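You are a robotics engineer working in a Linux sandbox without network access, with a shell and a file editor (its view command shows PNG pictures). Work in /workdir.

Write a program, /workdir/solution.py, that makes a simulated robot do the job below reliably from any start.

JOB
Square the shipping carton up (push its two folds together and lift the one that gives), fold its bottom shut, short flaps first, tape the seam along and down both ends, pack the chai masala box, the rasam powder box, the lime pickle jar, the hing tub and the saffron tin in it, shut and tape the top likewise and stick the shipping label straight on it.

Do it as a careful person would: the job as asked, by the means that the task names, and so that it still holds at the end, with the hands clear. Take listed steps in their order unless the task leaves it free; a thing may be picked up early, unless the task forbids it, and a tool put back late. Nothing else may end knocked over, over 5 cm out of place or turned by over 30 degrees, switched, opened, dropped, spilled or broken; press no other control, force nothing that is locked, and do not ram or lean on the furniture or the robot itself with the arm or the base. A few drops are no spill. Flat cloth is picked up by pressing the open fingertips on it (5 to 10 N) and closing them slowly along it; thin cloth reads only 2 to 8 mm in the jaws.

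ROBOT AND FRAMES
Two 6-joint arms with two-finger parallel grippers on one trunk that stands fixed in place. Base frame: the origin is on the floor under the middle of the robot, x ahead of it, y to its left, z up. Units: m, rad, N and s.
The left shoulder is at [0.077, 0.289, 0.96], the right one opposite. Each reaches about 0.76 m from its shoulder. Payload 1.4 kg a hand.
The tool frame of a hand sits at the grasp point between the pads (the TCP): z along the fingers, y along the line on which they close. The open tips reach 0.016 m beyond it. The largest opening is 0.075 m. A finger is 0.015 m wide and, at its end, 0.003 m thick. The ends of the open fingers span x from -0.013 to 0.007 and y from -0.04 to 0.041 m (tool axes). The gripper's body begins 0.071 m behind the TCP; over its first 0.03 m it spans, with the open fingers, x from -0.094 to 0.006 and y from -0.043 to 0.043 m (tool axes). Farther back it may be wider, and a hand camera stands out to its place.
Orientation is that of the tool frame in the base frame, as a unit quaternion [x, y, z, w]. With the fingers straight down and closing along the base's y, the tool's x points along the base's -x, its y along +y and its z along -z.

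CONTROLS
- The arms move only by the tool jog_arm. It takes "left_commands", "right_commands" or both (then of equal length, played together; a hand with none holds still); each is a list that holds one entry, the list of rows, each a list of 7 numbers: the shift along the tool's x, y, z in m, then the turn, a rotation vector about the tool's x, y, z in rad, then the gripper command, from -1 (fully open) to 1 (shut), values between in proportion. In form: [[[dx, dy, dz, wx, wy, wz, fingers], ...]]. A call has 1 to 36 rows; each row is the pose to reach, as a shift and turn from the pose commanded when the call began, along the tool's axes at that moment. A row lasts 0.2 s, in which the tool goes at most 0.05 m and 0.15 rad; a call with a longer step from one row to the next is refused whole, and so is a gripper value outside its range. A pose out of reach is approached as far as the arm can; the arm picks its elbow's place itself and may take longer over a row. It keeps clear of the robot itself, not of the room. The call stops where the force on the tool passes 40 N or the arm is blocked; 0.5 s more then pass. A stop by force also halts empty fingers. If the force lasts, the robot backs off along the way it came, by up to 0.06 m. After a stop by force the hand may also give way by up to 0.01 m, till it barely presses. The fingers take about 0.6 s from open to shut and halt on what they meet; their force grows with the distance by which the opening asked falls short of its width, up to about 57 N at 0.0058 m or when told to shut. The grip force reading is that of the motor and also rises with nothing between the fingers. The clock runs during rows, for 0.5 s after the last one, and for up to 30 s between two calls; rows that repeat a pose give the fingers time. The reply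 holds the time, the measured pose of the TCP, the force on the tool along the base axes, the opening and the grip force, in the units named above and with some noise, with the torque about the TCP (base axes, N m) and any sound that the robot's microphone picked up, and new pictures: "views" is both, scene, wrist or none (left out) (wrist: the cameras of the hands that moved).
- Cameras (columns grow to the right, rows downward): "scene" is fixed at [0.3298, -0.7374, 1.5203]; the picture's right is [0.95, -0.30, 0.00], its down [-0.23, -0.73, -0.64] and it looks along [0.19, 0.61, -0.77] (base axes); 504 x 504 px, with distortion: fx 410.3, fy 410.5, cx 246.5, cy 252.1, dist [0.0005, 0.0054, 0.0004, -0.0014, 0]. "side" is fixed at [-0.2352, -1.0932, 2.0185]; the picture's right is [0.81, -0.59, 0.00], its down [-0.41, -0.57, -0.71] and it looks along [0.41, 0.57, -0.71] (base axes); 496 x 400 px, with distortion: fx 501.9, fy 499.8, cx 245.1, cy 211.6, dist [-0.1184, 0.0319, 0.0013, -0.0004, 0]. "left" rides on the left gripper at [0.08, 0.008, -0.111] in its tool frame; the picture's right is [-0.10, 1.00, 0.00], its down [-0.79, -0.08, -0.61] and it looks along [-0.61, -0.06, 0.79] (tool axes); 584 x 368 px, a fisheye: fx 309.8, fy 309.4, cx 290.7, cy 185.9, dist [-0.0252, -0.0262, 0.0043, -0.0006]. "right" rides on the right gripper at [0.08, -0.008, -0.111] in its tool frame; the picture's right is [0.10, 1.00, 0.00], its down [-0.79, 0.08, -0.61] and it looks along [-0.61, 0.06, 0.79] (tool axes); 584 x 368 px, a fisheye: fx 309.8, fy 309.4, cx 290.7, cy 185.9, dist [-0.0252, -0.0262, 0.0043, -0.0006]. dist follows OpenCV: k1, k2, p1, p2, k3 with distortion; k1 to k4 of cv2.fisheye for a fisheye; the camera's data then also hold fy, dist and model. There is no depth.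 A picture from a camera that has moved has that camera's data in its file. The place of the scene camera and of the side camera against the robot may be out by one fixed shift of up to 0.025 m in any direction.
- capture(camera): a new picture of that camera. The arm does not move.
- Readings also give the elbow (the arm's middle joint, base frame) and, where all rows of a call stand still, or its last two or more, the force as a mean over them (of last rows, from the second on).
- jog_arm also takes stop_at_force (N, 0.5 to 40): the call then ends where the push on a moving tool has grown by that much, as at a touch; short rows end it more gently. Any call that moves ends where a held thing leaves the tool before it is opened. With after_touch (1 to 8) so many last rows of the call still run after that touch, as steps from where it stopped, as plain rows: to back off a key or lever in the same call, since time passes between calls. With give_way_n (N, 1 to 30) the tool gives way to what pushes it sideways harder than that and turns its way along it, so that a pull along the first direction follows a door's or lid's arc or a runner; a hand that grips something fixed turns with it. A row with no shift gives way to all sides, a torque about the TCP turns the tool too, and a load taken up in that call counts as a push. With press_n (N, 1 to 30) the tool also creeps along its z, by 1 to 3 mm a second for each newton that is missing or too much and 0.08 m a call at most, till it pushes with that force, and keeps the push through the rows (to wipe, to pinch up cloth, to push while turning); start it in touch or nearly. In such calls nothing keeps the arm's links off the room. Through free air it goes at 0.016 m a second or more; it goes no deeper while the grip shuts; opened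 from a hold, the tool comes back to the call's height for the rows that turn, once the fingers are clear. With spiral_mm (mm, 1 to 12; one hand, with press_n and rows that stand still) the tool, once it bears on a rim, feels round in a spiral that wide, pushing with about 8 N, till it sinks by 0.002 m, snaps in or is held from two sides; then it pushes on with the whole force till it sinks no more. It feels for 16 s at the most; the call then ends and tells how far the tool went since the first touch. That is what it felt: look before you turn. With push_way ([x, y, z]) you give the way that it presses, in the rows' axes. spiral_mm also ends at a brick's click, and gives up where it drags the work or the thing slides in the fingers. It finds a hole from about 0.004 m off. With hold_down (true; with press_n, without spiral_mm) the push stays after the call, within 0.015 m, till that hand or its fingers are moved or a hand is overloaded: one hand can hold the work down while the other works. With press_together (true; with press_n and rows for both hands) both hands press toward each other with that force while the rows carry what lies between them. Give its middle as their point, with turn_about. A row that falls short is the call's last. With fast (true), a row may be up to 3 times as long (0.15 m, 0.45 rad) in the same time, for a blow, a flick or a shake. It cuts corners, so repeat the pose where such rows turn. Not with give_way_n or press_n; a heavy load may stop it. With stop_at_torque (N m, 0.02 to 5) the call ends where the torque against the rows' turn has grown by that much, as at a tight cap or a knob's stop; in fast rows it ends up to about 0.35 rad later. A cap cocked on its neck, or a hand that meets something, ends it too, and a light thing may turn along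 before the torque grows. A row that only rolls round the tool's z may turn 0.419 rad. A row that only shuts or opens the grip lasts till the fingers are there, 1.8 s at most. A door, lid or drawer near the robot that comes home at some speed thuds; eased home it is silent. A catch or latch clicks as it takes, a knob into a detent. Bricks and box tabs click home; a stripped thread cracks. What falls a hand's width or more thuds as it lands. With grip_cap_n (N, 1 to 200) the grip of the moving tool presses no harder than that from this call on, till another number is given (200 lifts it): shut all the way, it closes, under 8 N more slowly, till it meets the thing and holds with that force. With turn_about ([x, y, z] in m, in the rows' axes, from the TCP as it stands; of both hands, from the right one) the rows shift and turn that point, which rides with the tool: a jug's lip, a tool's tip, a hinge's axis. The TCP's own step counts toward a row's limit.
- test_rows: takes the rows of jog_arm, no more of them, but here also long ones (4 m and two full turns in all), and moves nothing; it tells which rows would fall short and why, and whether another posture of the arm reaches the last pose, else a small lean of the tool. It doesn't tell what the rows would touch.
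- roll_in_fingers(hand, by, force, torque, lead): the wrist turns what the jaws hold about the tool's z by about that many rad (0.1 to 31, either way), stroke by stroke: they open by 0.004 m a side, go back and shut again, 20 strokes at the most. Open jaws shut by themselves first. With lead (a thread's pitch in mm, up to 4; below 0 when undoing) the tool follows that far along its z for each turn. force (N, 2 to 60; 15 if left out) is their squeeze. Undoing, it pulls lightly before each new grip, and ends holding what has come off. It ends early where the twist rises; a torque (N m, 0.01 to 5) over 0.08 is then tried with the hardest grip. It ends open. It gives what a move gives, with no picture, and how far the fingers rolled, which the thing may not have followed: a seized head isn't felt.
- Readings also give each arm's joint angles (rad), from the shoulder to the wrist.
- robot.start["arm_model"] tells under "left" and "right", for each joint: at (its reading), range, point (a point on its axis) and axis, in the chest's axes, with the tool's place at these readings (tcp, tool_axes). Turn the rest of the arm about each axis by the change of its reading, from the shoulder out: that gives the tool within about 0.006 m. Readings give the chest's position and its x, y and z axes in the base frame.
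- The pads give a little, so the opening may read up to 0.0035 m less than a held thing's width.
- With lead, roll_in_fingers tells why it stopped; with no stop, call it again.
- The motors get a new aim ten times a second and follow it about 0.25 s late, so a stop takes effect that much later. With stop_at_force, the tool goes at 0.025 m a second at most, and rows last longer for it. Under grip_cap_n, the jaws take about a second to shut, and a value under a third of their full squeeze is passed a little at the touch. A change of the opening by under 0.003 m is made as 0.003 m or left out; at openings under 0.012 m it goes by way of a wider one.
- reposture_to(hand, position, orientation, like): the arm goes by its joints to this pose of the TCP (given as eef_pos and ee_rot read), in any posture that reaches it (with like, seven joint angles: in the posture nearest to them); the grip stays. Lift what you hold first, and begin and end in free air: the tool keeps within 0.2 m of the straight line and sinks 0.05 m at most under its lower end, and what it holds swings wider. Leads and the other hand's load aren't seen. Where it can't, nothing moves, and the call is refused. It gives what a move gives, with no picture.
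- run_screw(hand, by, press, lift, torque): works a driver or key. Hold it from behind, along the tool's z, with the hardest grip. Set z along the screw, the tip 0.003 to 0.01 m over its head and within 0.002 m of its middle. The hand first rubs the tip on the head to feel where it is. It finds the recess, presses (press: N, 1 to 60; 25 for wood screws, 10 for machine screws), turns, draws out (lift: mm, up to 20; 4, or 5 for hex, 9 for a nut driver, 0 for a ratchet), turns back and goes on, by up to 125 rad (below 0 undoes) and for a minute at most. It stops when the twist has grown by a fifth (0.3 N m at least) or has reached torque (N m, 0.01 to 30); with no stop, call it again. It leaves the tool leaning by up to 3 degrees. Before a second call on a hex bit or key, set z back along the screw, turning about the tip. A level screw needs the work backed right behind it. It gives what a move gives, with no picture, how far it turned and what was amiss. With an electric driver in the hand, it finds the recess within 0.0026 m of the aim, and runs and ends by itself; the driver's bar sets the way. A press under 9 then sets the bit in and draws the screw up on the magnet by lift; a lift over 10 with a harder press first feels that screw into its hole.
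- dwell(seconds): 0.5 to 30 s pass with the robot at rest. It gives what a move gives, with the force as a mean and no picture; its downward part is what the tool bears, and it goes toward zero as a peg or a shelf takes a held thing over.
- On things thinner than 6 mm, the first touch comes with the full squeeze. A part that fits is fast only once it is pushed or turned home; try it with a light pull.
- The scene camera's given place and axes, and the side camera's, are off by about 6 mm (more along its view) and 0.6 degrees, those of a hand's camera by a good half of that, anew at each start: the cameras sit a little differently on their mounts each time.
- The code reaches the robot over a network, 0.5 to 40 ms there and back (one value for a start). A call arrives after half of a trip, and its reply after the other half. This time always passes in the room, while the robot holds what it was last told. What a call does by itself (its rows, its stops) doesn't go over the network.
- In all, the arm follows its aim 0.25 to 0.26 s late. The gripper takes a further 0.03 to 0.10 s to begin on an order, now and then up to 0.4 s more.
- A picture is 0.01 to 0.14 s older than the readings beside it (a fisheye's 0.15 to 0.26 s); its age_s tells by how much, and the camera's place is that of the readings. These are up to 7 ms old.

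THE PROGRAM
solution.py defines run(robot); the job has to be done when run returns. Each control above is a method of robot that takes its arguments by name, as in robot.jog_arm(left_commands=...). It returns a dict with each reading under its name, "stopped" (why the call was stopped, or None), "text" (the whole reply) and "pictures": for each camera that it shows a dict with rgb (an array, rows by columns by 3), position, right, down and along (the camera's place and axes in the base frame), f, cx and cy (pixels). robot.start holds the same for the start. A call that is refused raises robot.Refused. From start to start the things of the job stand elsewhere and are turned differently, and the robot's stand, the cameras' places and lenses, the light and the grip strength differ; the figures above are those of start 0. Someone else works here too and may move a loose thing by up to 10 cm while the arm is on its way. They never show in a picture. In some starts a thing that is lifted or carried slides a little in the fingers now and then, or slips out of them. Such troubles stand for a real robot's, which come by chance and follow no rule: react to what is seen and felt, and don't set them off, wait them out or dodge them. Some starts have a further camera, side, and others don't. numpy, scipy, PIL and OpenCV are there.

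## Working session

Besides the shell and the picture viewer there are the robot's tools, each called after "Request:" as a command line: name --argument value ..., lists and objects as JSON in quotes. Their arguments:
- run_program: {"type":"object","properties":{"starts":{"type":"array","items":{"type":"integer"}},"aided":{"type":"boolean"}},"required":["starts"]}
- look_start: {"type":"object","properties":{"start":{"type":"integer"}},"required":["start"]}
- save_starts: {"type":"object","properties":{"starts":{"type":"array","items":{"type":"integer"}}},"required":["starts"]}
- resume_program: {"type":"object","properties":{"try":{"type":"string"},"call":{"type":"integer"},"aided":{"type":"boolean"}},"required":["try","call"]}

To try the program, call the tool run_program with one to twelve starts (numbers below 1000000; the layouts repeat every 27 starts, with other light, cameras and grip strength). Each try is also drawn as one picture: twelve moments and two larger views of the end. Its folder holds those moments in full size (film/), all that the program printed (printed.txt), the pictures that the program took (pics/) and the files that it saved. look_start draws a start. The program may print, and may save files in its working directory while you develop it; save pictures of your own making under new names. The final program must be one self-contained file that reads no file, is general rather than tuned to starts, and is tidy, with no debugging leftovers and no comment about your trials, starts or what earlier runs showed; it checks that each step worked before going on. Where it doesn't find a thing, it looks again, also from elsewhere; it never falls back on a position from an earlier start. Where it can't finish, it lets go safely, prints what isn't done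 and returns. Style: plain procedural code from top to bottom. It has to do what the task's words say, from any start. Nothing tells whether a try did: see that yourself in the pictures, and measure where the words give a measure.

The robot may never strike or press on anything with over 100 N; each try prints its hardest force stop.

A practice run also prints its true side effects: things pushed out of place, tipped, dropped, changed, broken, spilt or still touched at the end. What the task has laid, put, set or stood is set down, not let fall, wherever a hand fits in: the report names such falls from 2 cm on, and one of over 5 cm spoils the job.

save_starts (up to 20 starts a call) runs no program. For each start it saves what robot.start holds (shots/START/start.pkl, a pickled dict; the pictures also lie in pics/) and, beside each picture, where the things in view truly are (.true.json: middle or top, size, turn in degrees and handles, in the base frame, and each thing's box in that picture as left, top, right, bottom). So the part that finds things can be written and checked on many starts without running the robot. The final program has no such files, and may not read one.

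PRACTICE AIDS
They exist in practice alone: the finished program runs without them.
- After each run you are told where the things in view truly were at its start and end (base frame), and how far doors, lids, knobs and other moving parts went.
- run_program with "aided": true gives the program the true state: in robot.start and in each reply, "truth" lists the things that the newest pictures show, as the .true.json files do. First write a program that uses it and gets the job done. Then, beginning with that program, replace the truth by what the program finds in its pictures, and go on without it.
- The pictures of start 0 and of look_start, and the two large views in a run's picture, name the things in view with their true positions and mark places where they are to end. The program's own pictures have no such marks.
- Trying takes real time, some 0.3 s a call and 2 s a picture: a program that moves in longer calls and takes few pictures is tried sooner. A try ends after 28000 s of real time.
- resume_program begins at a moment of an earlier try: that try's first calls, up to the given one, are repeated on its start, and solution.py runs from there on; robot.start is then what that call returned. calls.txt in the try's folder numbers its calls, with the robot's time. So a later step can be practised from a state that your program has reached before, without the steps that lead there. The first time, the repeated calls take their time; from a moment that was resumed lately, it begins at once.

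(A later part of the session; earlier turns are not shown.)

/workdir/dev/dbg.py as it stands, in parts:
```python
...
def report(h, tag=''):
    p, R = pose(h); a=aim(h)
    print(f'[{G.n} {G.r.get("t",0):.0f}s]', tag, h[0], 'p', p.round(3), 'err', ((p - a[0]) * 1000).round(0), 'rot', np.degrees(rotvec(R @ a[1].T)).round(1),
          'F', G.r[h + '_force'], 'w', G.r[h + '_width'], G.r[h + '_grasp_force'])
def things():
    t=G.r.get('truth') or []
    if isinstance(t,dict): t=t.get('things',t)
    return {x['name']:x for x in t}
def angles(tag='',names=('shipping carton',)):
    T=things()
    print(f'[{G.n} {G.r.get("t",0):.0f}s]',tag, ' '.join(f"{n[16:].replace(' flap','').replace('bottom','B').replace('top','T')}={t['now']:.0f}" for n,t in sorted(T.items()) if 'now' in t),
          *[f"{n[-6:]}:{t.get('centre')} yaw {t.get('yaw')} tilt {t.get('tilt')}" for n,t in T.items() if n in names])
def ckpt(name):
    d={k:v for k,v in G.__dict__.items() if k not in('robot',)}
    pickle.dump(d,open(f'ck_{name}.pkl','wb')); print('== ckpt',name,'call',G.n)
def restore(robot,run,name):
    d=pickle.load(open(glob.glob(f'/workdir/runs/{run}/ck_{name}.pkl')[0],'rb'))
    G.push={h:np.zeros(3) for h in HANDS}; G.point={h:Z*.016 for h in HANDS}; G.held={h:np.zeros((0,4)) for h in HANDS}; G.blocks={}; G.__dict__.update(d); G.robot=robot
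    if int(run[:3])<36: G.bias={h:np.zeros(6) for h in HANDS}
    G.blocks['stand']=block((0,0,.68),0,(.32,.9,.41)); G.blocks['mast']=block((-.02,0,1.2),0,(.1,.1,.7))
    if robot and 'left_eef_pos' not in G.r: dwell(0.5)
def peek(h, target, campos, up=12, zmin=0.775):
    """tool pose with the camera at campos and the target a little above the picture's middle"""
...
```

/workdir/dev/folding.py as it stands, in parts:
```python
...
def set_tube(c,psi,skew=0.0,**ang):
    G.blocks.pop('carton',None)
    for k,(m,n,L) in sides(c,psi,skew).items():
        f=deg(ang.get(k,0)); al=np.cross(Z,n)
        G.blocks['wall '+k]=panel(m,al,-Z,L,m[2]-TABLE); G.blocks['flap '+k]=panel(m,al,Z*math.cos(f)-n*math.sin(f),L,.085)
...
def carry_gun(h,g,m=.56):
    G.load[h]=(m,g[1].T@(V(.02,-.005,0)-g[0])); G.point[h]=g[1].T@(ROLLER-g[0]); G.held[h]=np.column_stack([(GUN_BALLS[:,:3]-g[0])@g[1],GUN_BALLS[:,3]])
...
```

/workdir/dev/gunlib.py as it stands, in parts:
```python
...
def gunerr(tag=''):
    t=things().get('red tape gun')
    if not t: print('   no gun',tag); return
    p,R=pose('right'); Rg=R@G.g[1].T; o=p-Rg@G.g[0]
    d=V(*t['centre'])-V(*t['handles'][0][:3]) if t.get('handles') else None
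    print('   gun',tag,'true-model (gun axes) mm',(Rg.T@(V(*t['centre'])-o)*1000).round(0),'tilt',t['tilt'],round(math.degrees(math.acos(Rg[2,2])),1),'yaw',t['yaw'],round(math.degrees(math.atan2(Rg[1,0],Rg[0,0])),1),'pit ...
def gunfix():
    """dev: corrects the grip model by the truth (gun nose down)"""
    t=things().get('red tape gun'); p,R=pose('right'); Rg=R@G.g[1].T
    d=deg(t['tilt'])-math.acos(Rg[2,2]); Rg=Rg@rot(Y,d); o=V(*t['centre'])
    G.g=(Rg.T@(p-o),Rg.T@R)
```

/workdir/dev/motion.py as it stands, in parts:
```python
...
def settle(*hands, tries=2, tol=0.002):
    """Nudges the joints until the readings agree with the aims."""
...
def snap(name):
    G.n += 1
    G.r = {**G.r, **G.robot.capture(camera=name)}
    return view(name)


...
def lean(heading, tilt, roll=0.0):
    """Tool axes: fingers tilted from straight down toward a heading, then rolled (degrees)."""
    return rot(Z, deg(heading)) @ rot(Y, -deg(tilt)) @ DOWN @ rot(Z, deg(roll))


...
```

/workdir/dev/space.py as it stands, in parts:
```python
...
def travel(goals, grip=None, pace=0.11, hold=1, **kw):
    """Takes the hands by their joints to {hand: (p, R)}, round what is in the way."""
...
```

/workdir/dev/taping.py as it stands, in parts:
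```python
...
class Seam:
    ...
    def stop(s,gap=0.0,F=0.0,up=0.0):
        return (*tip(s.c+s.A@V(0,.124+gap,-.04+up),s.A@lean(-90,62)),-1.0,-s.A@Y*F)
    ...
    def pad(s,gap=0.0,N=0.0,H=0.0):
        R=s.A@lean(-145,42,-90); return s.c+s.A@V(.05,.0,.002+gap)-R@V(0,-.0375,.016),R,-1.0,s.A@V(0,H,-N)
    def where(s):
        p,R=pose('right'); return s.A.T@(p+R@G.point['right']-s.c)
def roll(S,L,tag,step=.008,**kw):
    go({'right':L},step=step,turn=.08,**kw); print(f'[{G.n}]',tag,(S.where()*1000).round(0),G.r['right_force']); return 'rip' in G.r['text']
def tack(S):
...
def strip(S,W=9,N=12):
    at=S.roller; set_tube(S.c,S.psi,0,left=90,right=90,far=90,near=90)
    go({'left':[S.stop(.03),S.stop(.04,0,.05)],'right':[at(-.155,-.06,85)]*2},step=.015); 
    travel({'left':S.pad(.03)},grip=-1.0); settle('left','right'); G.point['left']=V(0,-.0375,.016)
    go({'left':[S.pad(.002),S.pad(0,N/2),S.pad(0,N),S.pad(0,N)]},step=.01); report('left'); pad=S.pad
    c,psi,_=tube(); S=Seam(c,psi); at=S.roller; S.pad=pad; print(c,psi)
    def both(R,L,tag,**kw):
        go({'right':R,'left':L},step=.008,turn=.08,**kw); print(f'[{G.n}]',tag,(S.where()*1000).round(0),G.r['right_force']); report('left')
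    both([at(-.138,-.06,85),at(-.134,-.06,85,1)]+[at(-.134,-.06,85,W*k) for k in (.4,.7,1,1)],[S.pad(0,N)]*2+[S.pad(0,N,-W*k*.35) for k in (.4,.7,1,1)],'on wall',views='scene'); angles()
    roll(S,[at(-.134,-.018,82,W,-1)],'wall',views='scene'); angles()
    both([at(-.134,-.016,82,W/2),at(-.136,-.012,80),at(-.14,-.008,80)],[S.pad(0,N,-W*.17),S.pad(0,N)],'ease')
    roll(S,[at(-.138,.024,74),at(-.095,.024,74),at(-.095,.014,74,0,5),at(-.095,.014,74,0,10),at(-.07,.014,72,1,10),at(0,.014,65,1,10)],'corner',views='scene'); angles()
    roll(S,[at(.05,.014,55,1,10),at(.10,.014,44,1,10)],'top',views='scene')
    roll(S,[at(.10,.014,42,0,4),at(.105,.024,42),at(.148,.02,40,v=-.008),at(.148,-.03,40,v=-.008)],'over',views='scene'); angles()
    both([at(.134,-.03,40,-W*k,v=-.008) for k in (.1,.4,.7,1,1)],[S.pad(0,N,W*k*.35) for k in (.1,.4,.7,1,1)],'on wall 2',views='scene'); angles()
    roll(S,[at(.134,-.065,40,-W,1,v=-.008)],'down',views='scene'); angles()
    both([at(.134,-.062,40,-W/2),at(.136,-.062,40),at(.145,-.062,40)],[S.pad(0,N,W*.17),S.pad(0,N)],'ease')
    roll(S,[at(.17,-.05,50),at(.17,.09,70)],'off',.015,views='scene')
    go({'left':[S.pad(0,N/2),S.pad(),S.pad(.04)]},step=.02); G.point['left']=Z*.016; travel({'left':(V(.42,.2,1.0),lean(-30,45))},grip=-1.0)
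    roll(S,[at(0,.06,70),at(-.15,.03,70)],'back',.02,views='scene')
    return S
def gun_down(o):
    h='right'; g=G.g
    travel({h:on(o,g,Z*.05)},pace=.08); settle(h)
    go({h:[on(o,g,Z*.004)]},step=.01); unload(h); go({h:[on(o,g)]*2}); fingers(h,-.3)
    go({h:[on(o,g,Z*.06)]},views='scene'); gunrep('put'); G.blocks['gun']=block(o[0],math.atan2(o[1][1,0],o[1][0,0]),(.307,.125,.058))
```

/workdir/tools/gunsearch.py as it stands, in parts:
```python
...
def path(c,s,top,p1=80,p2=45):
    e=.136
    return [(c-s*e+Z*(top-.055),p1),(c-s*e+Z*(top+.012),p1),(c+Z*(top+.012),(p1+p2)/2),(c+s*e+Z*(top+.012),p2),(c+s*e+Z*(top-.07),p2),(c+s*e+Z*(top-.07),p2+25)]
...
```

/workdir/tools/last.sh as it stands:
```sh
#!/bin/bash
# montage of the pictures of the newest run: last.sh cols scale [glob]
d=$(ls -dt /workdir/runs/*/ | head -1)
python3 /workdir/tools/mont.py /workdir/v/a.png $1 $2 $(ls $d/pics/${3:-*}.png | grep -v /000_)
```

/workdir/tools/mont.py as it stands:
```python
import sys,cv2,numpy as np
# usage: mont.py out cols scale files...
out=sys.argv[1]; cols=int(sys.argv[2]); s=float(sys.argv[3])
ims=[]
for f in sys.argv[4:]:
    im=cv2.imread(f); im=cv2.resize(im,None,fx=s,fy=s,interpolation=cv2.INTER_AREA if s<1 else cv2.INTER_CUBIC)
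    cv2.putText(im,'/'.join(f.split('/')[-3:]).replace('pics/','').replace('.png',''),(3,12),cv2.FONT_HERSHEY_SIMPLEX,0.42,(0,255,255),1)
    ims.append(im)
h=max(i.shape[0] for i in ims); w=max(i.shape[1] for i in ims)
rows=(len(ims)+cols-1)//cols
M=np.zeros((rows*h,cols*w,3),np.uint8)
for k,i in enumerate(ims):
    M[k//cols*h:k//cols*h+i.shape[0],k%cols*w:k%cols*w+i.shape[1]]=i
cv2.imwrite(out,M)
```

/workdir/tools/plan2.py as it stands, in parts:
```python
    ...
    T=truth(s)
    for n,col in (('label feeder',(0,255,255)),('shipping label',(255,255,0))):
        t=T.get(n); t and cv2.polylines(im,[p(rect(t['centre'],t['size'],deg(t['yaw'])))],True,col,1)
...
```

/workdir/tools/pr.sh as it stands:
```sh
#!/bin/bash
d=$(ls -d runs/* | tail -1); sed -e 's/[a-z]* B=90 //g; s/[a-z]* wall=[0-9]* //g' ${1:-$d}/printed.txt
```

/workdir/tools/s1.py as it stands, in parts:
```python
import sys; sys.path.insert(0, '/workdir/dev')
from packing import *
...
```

View /workdir/v/a.png

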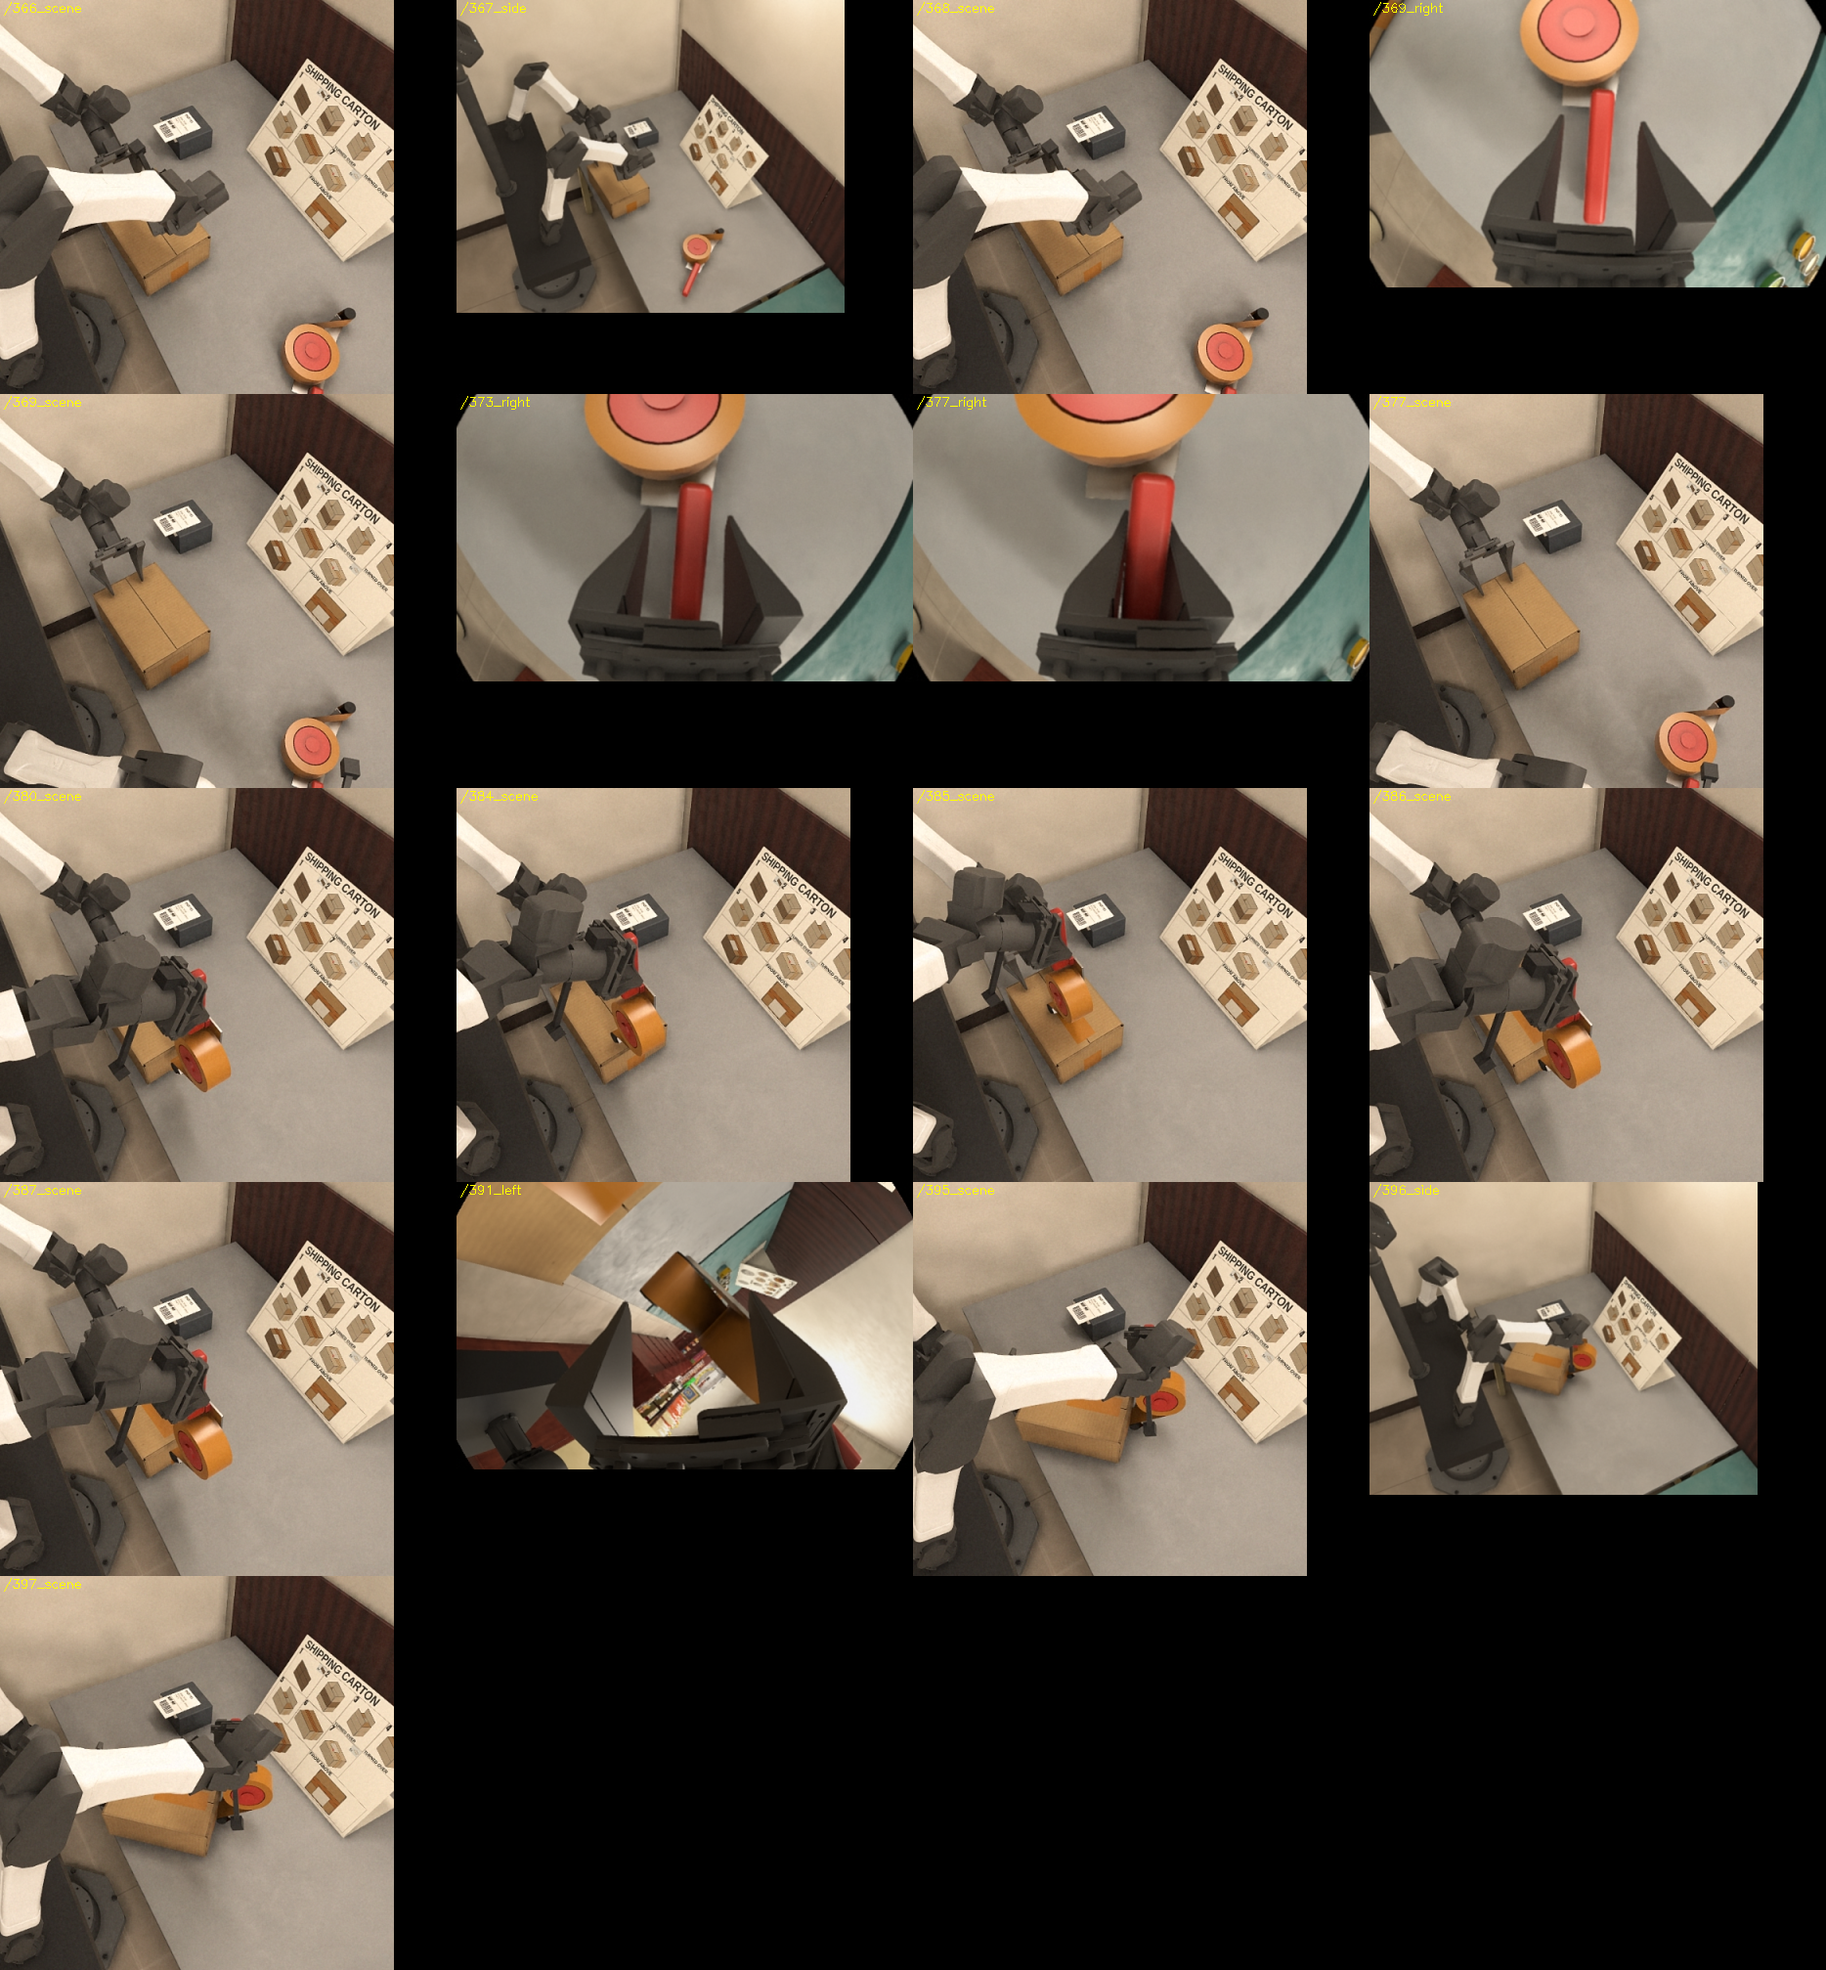

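```bash
cd /workdir
python - <<'EOF'
s=open('/workdir/dev/folding.py').read()
s+='''
def tube():
    T={}
    for n in ('side','scene'): snap(n); T.update(things())
    t=T['shipping carton']; yaw=deg(t['yaw']); sk=deg(T['shipping carton left wall']['now']-90) if 'shipping carton left wall' in T else 0
    psi=(yaw+math.pi)%math.pi-math.pi/2
    if all(f'shipping carton {n} wall' in T for n in HANDS):
        l,r=(V(*T[f'shipping carton {n} wall']['centre']) for n in HANDS); return (l+r)/2+Z*.051, math.atan(-(l-r)[0]/(l-r)[1]), sk
    return V(*t['centre'])+Z*.051-rot(Z,psi+sk)@X*.086,psi,sk
'''
open('/workdir/dev/folding.py','w').write(s)
EOF
cat > solution.py <<'EOF'
import sys; sys.path.insert(0, '/workdir/dev')
from packing import *
def run(robot):
    restore(robot,'073_start5','tturned'); snap('right'); c,psi,_=tube(); print(c,psi); S=Seam(c,psi); gunfix(); carry_gun('right',G.g,.36); W=9;N=12
    at=S.roller; set_tube(S.c,S.psi,0,left=90,right=90,far=90,near=90)
    go({'left':[S.stop(.03),S.stop(.04,0,.05)],'right':[at(-.155,-.06,85)]*2},step=.015); 
    travel({'left':S.pad(.03)},grip=-1.0); settle('left','right'); G.point['left']=V(0,-.0375,.016)
    go({'left':[S.pad(.002),S.pad(0,N/2),S.pad(0,N),S.pad(0,N)]},step=.01); report('left'); pad=S.pad
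    c,psi,_=tube(); S=Seam(c,psi); at=S.roller; S.pad=pad; print(c,psi)
    def both(R,L,tag,**kw):
        go({'right':R,'left':L},step=.008,turn=.08,**kw); print(f'[{G.n}]',tag,(S.where()*1000).round(0),G.r['right_force'])
    both([at(-.138,-.06,85),at(-.134,-.06,85,1)]+[at(-.134,-.06,85,W*k) for k in (.4,.7,1,1)],[S.pad(0,N)]*2+[S.pad(0,N,-W*k*.35) for k in (.4,.7,1,1)],'on wall')
    roll(S,[at(-.134,-.018,82,W,-1)],'wall')
    both([at(-.134,-.016,82,W/2),at(-.136,-.012,80),at(-.14,-.008,80)],[S.pad(0,N,-W*.17),S.pad(0,N)],'ease')
    roll(S,[at(-.138,.024,74),at(-.095,.024,74),at(-.095,.014,74,0,5),at(-.095,.014,74,0,10),at(-.07,.014,72,1,10),at(0,.014,65,1,10)],'corner')
    roll(S,[at(.05,.014,55,1,10),at(.114,.014,42,1,10)],'top',views='scene'); gunerr()
    roll(S,[at(.114,.014,42,0,4),at(.116,.02,40),at(.145,.018,40,v=-.004),at(.145,-.02,40,v=-.008)],'over',views='both'); gunerr()
    both([at(.134,-.02,40,-W*k,v=-.008) for k in (.1,.4,.7,1,1)],[S.pad(0,N,W*k*.35) for k in (.1,.4,.7,1,1)],'on wall 2')
    roll(S,[at(.134,-.065,40,-W,1,v=-.008)],'down',views='scene'); angles()
    both([at(.134,-.062,40,-W/2),at(.136,-.062,40),at(.145,-.062,40)],[S.pad(0,N,W*.17),S.pad(0,N)],'ease')
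    roll(S,[at(.16,-.05,50),at(.16,.09,70)],'off',.015)
    go({'left':[S.pad(0,N/2),S.pad(),S.pad(.04)]},step=.02); G.point['left']=Z*.016; travel({'left':(V(.42,.2,1.0),lean(-30,45))},grip=-1.0)
    roll(S,[at(0,.06,70),at(-.15,.05,70)],'back',.02,views='scene')
    gun_down(G.o); travel({'right':(V(.33,-.55,.95),lean(-40,25))})
    L=V(.603,.14,.815)
    for cp in (V(.45,.14,.88),V(.52,.14,.95),V(.54,.28,.84)):
        e=peek('left',L,cp)
        if e: travel({'left':e}); snap('left')
    travel({'left':(V(.42,.2,1.0),lean(-30,45))}); G.box=tube()[:2]; print(things().get('shipping label')); ckpt('ttaped')
EOF
```

```text
(no output)
```

Request:
resume_program --try "073_start5" --call 332 --aided true

```text
start 5: the program ran to its end; ended at 791 s after 40 calls; force stops 0; side effects: none; picture: runs/074_start5/film.png
truly, at the start (base frame, m): shipping carton middle [0.478, -0.105, 0.742], turned -90.0 degrees; chai masala box middle [0.479, 0.19, 0.777], turned -68.0 degrees; shipping carton inside top [0.433, -0.105, 0.828], turned -90.0 degrees; rasam powder box middle [0.333, 0.112, 0.777], turned 81.0 degrees; lime pickle jar middle [0.588, 0.282, 0.775], turned -138.0 degrees; hing tub middle [0.658, 0.027, 0.771], turned -71.0 degrees; saffron tin middle [0.469, 0.352, 0.758], turned 96.0 degrees; shipping label middle [0.603, 0.14, 0.815], turned -90.0 degrees; shipping carton left bottom flap middle [0.388, -0.07, 0.749], turned to 0.0 degrees (shut 90.0, open 0.0); shipping carton front bottom flap middle [0.384, -0.105, 0.742], turned to 0.0 degrees (shut 90.0, open 0.0); shipping carton left wall middle [0.478, -0.07, 0.749], turned to 2.0 degrees (shut 90.0, open 0.0); shipping carton back bottom flap middle [0.384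, -0.275, 0.752], turned to 0.0 degrees (shut 90.0, open 0.0); shipping carton right bottom flap middle [0.388, -0.31, 0.745], turned to -0.0 degrees (shut 90.0, open 0.0); shipping carton back wall middle [0.478, -0.275, 0.752], turned to 178.0 degrees (shut 90.0, open 0.0); label feeder middle [0.629, 0.14, 0.777], turned -90.0 degrees; shipping carton left top flap middle [0.568, -0.07, 0.749], turned to 0.0 degrees (shut 90.0, open 0.0)
truly, at the end (base frame, m): shipping carton middle [0.486, -0.067, 0.792], turned -43.0 degrees; shipping label middle [0.603, 0.14, 0.815], turned -90.0 degrees; red tape gun middle [0.528, -0.562, 0.769], turned 44.0 degrees; label feeder middle [0.629, 0.14, 0.777], turned -90.0 degrees; shipping carton left top flap middle [0.37, -0.077, 0.839], turned to 90.0 degrees (shut 90.0, open 0.0); shipping carton left wall middle [0.339, -0.048, 0.792], turned to 89.4 degrees (shut 90.0, open 0.0); shipping carton front top flap middle [0.457, -0.099, 0.843], turned to 90.2 degrees (shut 90.0, open 0.0); shipping carton left bottom flap middle [0.37, -0.077, 0.745], turned to 89.7 degrees (shut 90.0, open 0.0); shipping carton back wall middle [0.368, -0.195, 0.792], turned to 90.6 degrees (shut 90.0, open 0.0); shipping carton back top flap middle [0.398, -0.163, 0.843], turned to 90.2 degrees (shut 90.0, open 0.0); shipping carton front bottom flap middle [0.457, -0.099, 0.742], turned to 90.0 degrees (shut 90.0, open 0.0); shipping carton right top flap middle [0.484, -0.185, 0.839], turned to 90.0 degrees (shut 90.0, open 0.0); shipping carton right wall middle [0.516, -0.215, 0.792], turned to 89.4 degrees (shut 90.0, open 0.0)
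truly, parts that move: shipping carton left bottom flap turns from 90 (shut) to 0 (open) degrees: 0 at the start, 0 to 89.7 on the way, 89.7 at the end; shipping carton front bottom flap turns from 90 (shut) to 0 (open) degrees: 0 at the start, 0 to 90 on the way, 90 at the end; shipping carton left wall turns from 90 (shut) to 0 (open) degrees: 2 at the start, 2 to 89.4 on the way, 89.4 at the end; shipping carton back bottom flap turns from 90 (shut) to 0 (open) degrees: 0 at the start, 0 to 0 on the way, 0 at the end; shipping carton right bottom flap turns from 90 (shut) to 0 (open) degrees: -0 at the start, -0 to -0 on the way, -0 at the end; shipping carton back wall turns from 90 (shut) to 0 (open) degrees: 178 at the start, 90.6 to 178 on the way, 90.6 at the end; shipping carton left top flap turns from 90 (shut) to 0 (open) degrees: 0 at the start, 0 to 90 on the way, 90 at the end; shipping carton back top flap turns from 90 (shut) to 0 (open) degrees: 90.3 at the start, 90.1 to 90.3 on the way, 90.2 at the end
[ 0.427 -0.13   0.843] 0.8086497862079113
[340 719s]  l p [ 0.466 -0.054  0.83 ] err [-1.  2. -2.] rot [1.4 0.6 0.6] F [-5.3, 3.3, 13.5] w 0.0751 3.2
[ 0.4265 -0.13    0.843 ] 0.8114792046882006
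   note 343 ['heard: rip']
[343] on wall [  -5. -124.  -65.] [11.5, -6.5, -2.7]
   note 344 ['heard: rip, snap, rip']
[344] wall [  -5. -122.  -23.] [6.6, -7.2, -8.1]
[345] ease [  -5. -134.  -15.] [-5.2, 1.0, -6.9]
   note 346 ['heard: rip, rip, rip']
[346] corner [-2.  1. 11.] [4.1, 0.1, 7.4]
   note 347 ['heard: rip, rip, rip']
[347] top [ -0. 114.  13.] [2.3, -4.2, 6.0]
   gun  true-model (gun axes) mm [ 2. -2. -2.] tilt 91 90.8 yaw -45.0 -43.6 pitch 43 handle [93. 21.  2.]
[348] over [-10. 146. -25.] [0.8, 0.3, -1.6]
   gun  true-model (gun axes) mm [ 2. -6. -4.] tilt 90 89.6 yaw -44.0 -44.0 pitch 41 handle [94. 20.  1.]
   note 349 ['heard: rip']
[349] on wall 2 [-14. 129. -23.] [-8.2, 9.9, -5.9]
   note 350 ['heard: rip, snap, rip']
[350] down [-14. 128. -67.] [-7.6, 4.6, -1.6]
[350 744s]  back T=90 back wall=91 front T=90 left B=90 left T=90 left wall=89 right T=90 right wall=89 carton:[0.486, -0.067, 0.792] yaw -43.0 tilt 90
[351] ease [ -3. 144. -66.] [3.3, -5.3, -3.3]
   note 352 ['heard: snap']
[352] off [ -1. 161.  88.] [-0.7, 0.6, -8.0]
[355] back [ -10. -145.   40.] [-4.8, 0.3, -8.5]
   gun put {'centre': [0.528, -0.562, 0.769], 'size': [0.307, 0.125, 0.058], 'yaw': 44.0, 'tilt': 0, 'foot_top_z': [0.74, 0.798], 'handles': [[0.472, -0.639, 0.769]]}
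{'name': 'shipping label', 'centre': [0.603, 0.14, 0.815], 'size': [0.076, 0.114, 0.0], 'yaw': -90.0, 'tilt': 0, 'foot_top_z': [0.814, 0.816]}
== ckpt ttaped call 372
```

```bash
cd /workdir; tools/pr.sh | head -16; ls runs/074*/pics | grep png | tr '\n' ' '; tools/last.sh 3 1 '*[lr][ei][fg]*.png'
```

```text
[ 0.427 -0.13   0.843] 0.8086497862079113
[340 719s]  l p [ 0.466 -0.054  0.83 ] err [-1.  2. -2.] rot [1.4 0.6 0.6] F [-5.3, 3.3, 13.5] w 0.0751 3.2
[ 0.4265 -0.13    0.843 ] 0.8114792046882006
   note 343 ['heard: rip']
[343] on wall [  -5. -124.  -65.] [11.5, -6.5, -2.7]
   note 344 ['heard: rip, snap, rip']
[344] wall [  -5. -122.  -23.] [6.6, -7.2, -8.1]
[345] ease [  -5. -134.  -15.] [-5.2, 1.0, -6.9]
   note 346 ['heard: rip, rip, rip']
[346] corner [-2.  1. 11.] [4.1, 0.1, 7.4]
   note 347 ['heard: rip, rip, rip']
[347] top [ -0. 114.  13.] [2.3, -4.2, 6.0]
   gun  true-model (gun axes) mm [ 2. -2. -2.] tilt 91 90.8 yaw -45.0 -43.6 pitch 43 handle [93. 21.  2.]
[348] over [-10. 146. -25.] [0.8, 0.3, -1.6]
   gun  true-model (gun axes) mm [ 2. -6. -4.] tilt 90 89.6 yaw -44.0 -44.0 pitch 41 handle [94. 20.  1.]
   note 349 ['heard: rip']
399_scene.png 400_right.png 401_side.png 402_scene.png 408_side.png 409_scene.png 414_scene.png 415_right.png 415_scene.png 417_scene.png 422_scene.png 429_scene.png 432_left.png 434_left.png 436_left.png 438_side.png 439_scene.png ls: cannot access '/workdir/runs/074_start5//pics/*[lr][ei][fg]*.png.png': No such file or directory
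Traceback (most recent call last):
  File "/workdir/tools/mont.py", line 9, in <module>
    h=max(i.shape[0] for i in ims); w=max(i.shape[1] for i in ims)
ValueError: max() iterable argument is empty
```

View /workdir/v/a.png

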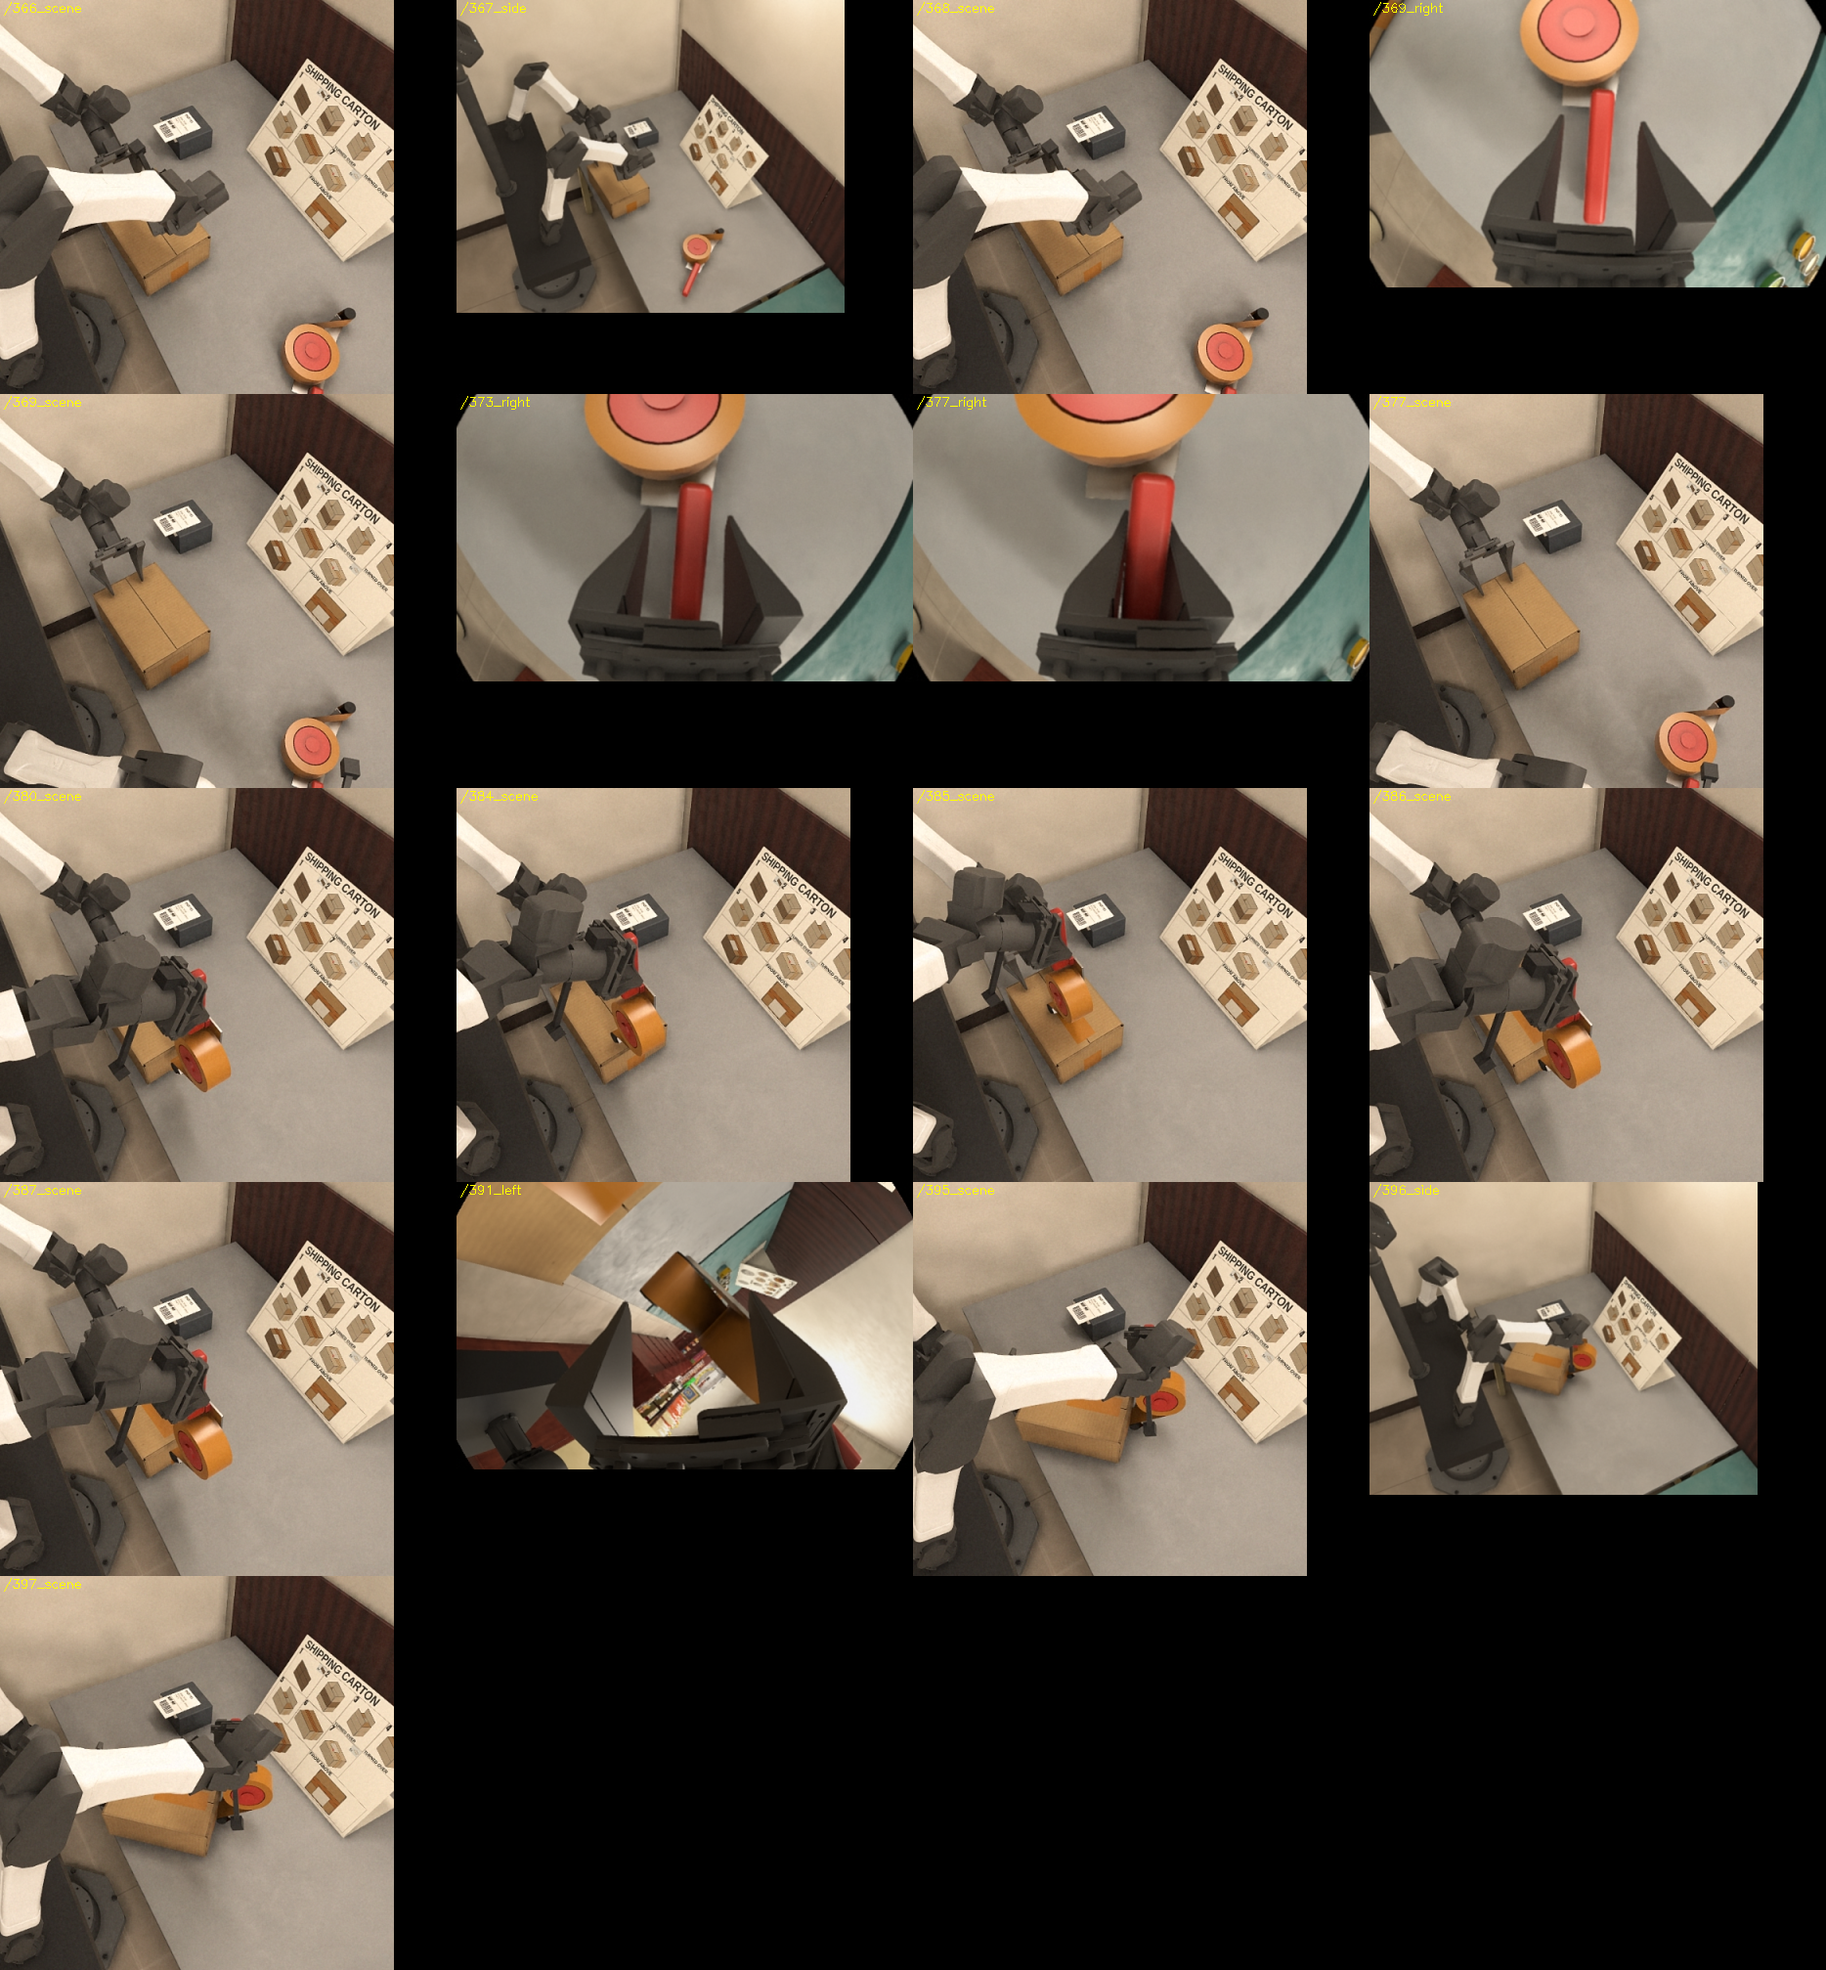

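```bash
cd /workdir; rm v/a.png; d=runs/074_start5/pics; python - <<'EOF'
import cv2,numpy as np,glob
d='/workdir/runs/074_start5/pics/'
ims=[cv2.imread(f) for f in ['/workdir/runs/073_start5/pics/377_right.png',d+'400_right.png',d+'415_right.png',d+'432_left.png',d+'434_left.png',d+'436_left.png']]
a=np.vstack([np.hstack(ims[:3]),np.hstack(ims[3:])])
s=cv2.imread(d+'439_scene.png')[150:400,80:330]; s=cv2.resize(s,None,fx=2,fy=2,interpolation=cv2.INTER_CUBIC)
t=cv2.imread(d+'438_side.png')[130:330,120:320]; t=cv2.resize(t,(500,500),interpolation=cv2.INTER_CUBIC)
b=np.zeros((500,a.shape[1],3),np.uint8); b[:,:500]=s; b[:,500:1000]=t
cv2.imwrite('/workdir/v/a.png',np.vstack([a,b]))
EOF
```

```text
(no output)
```

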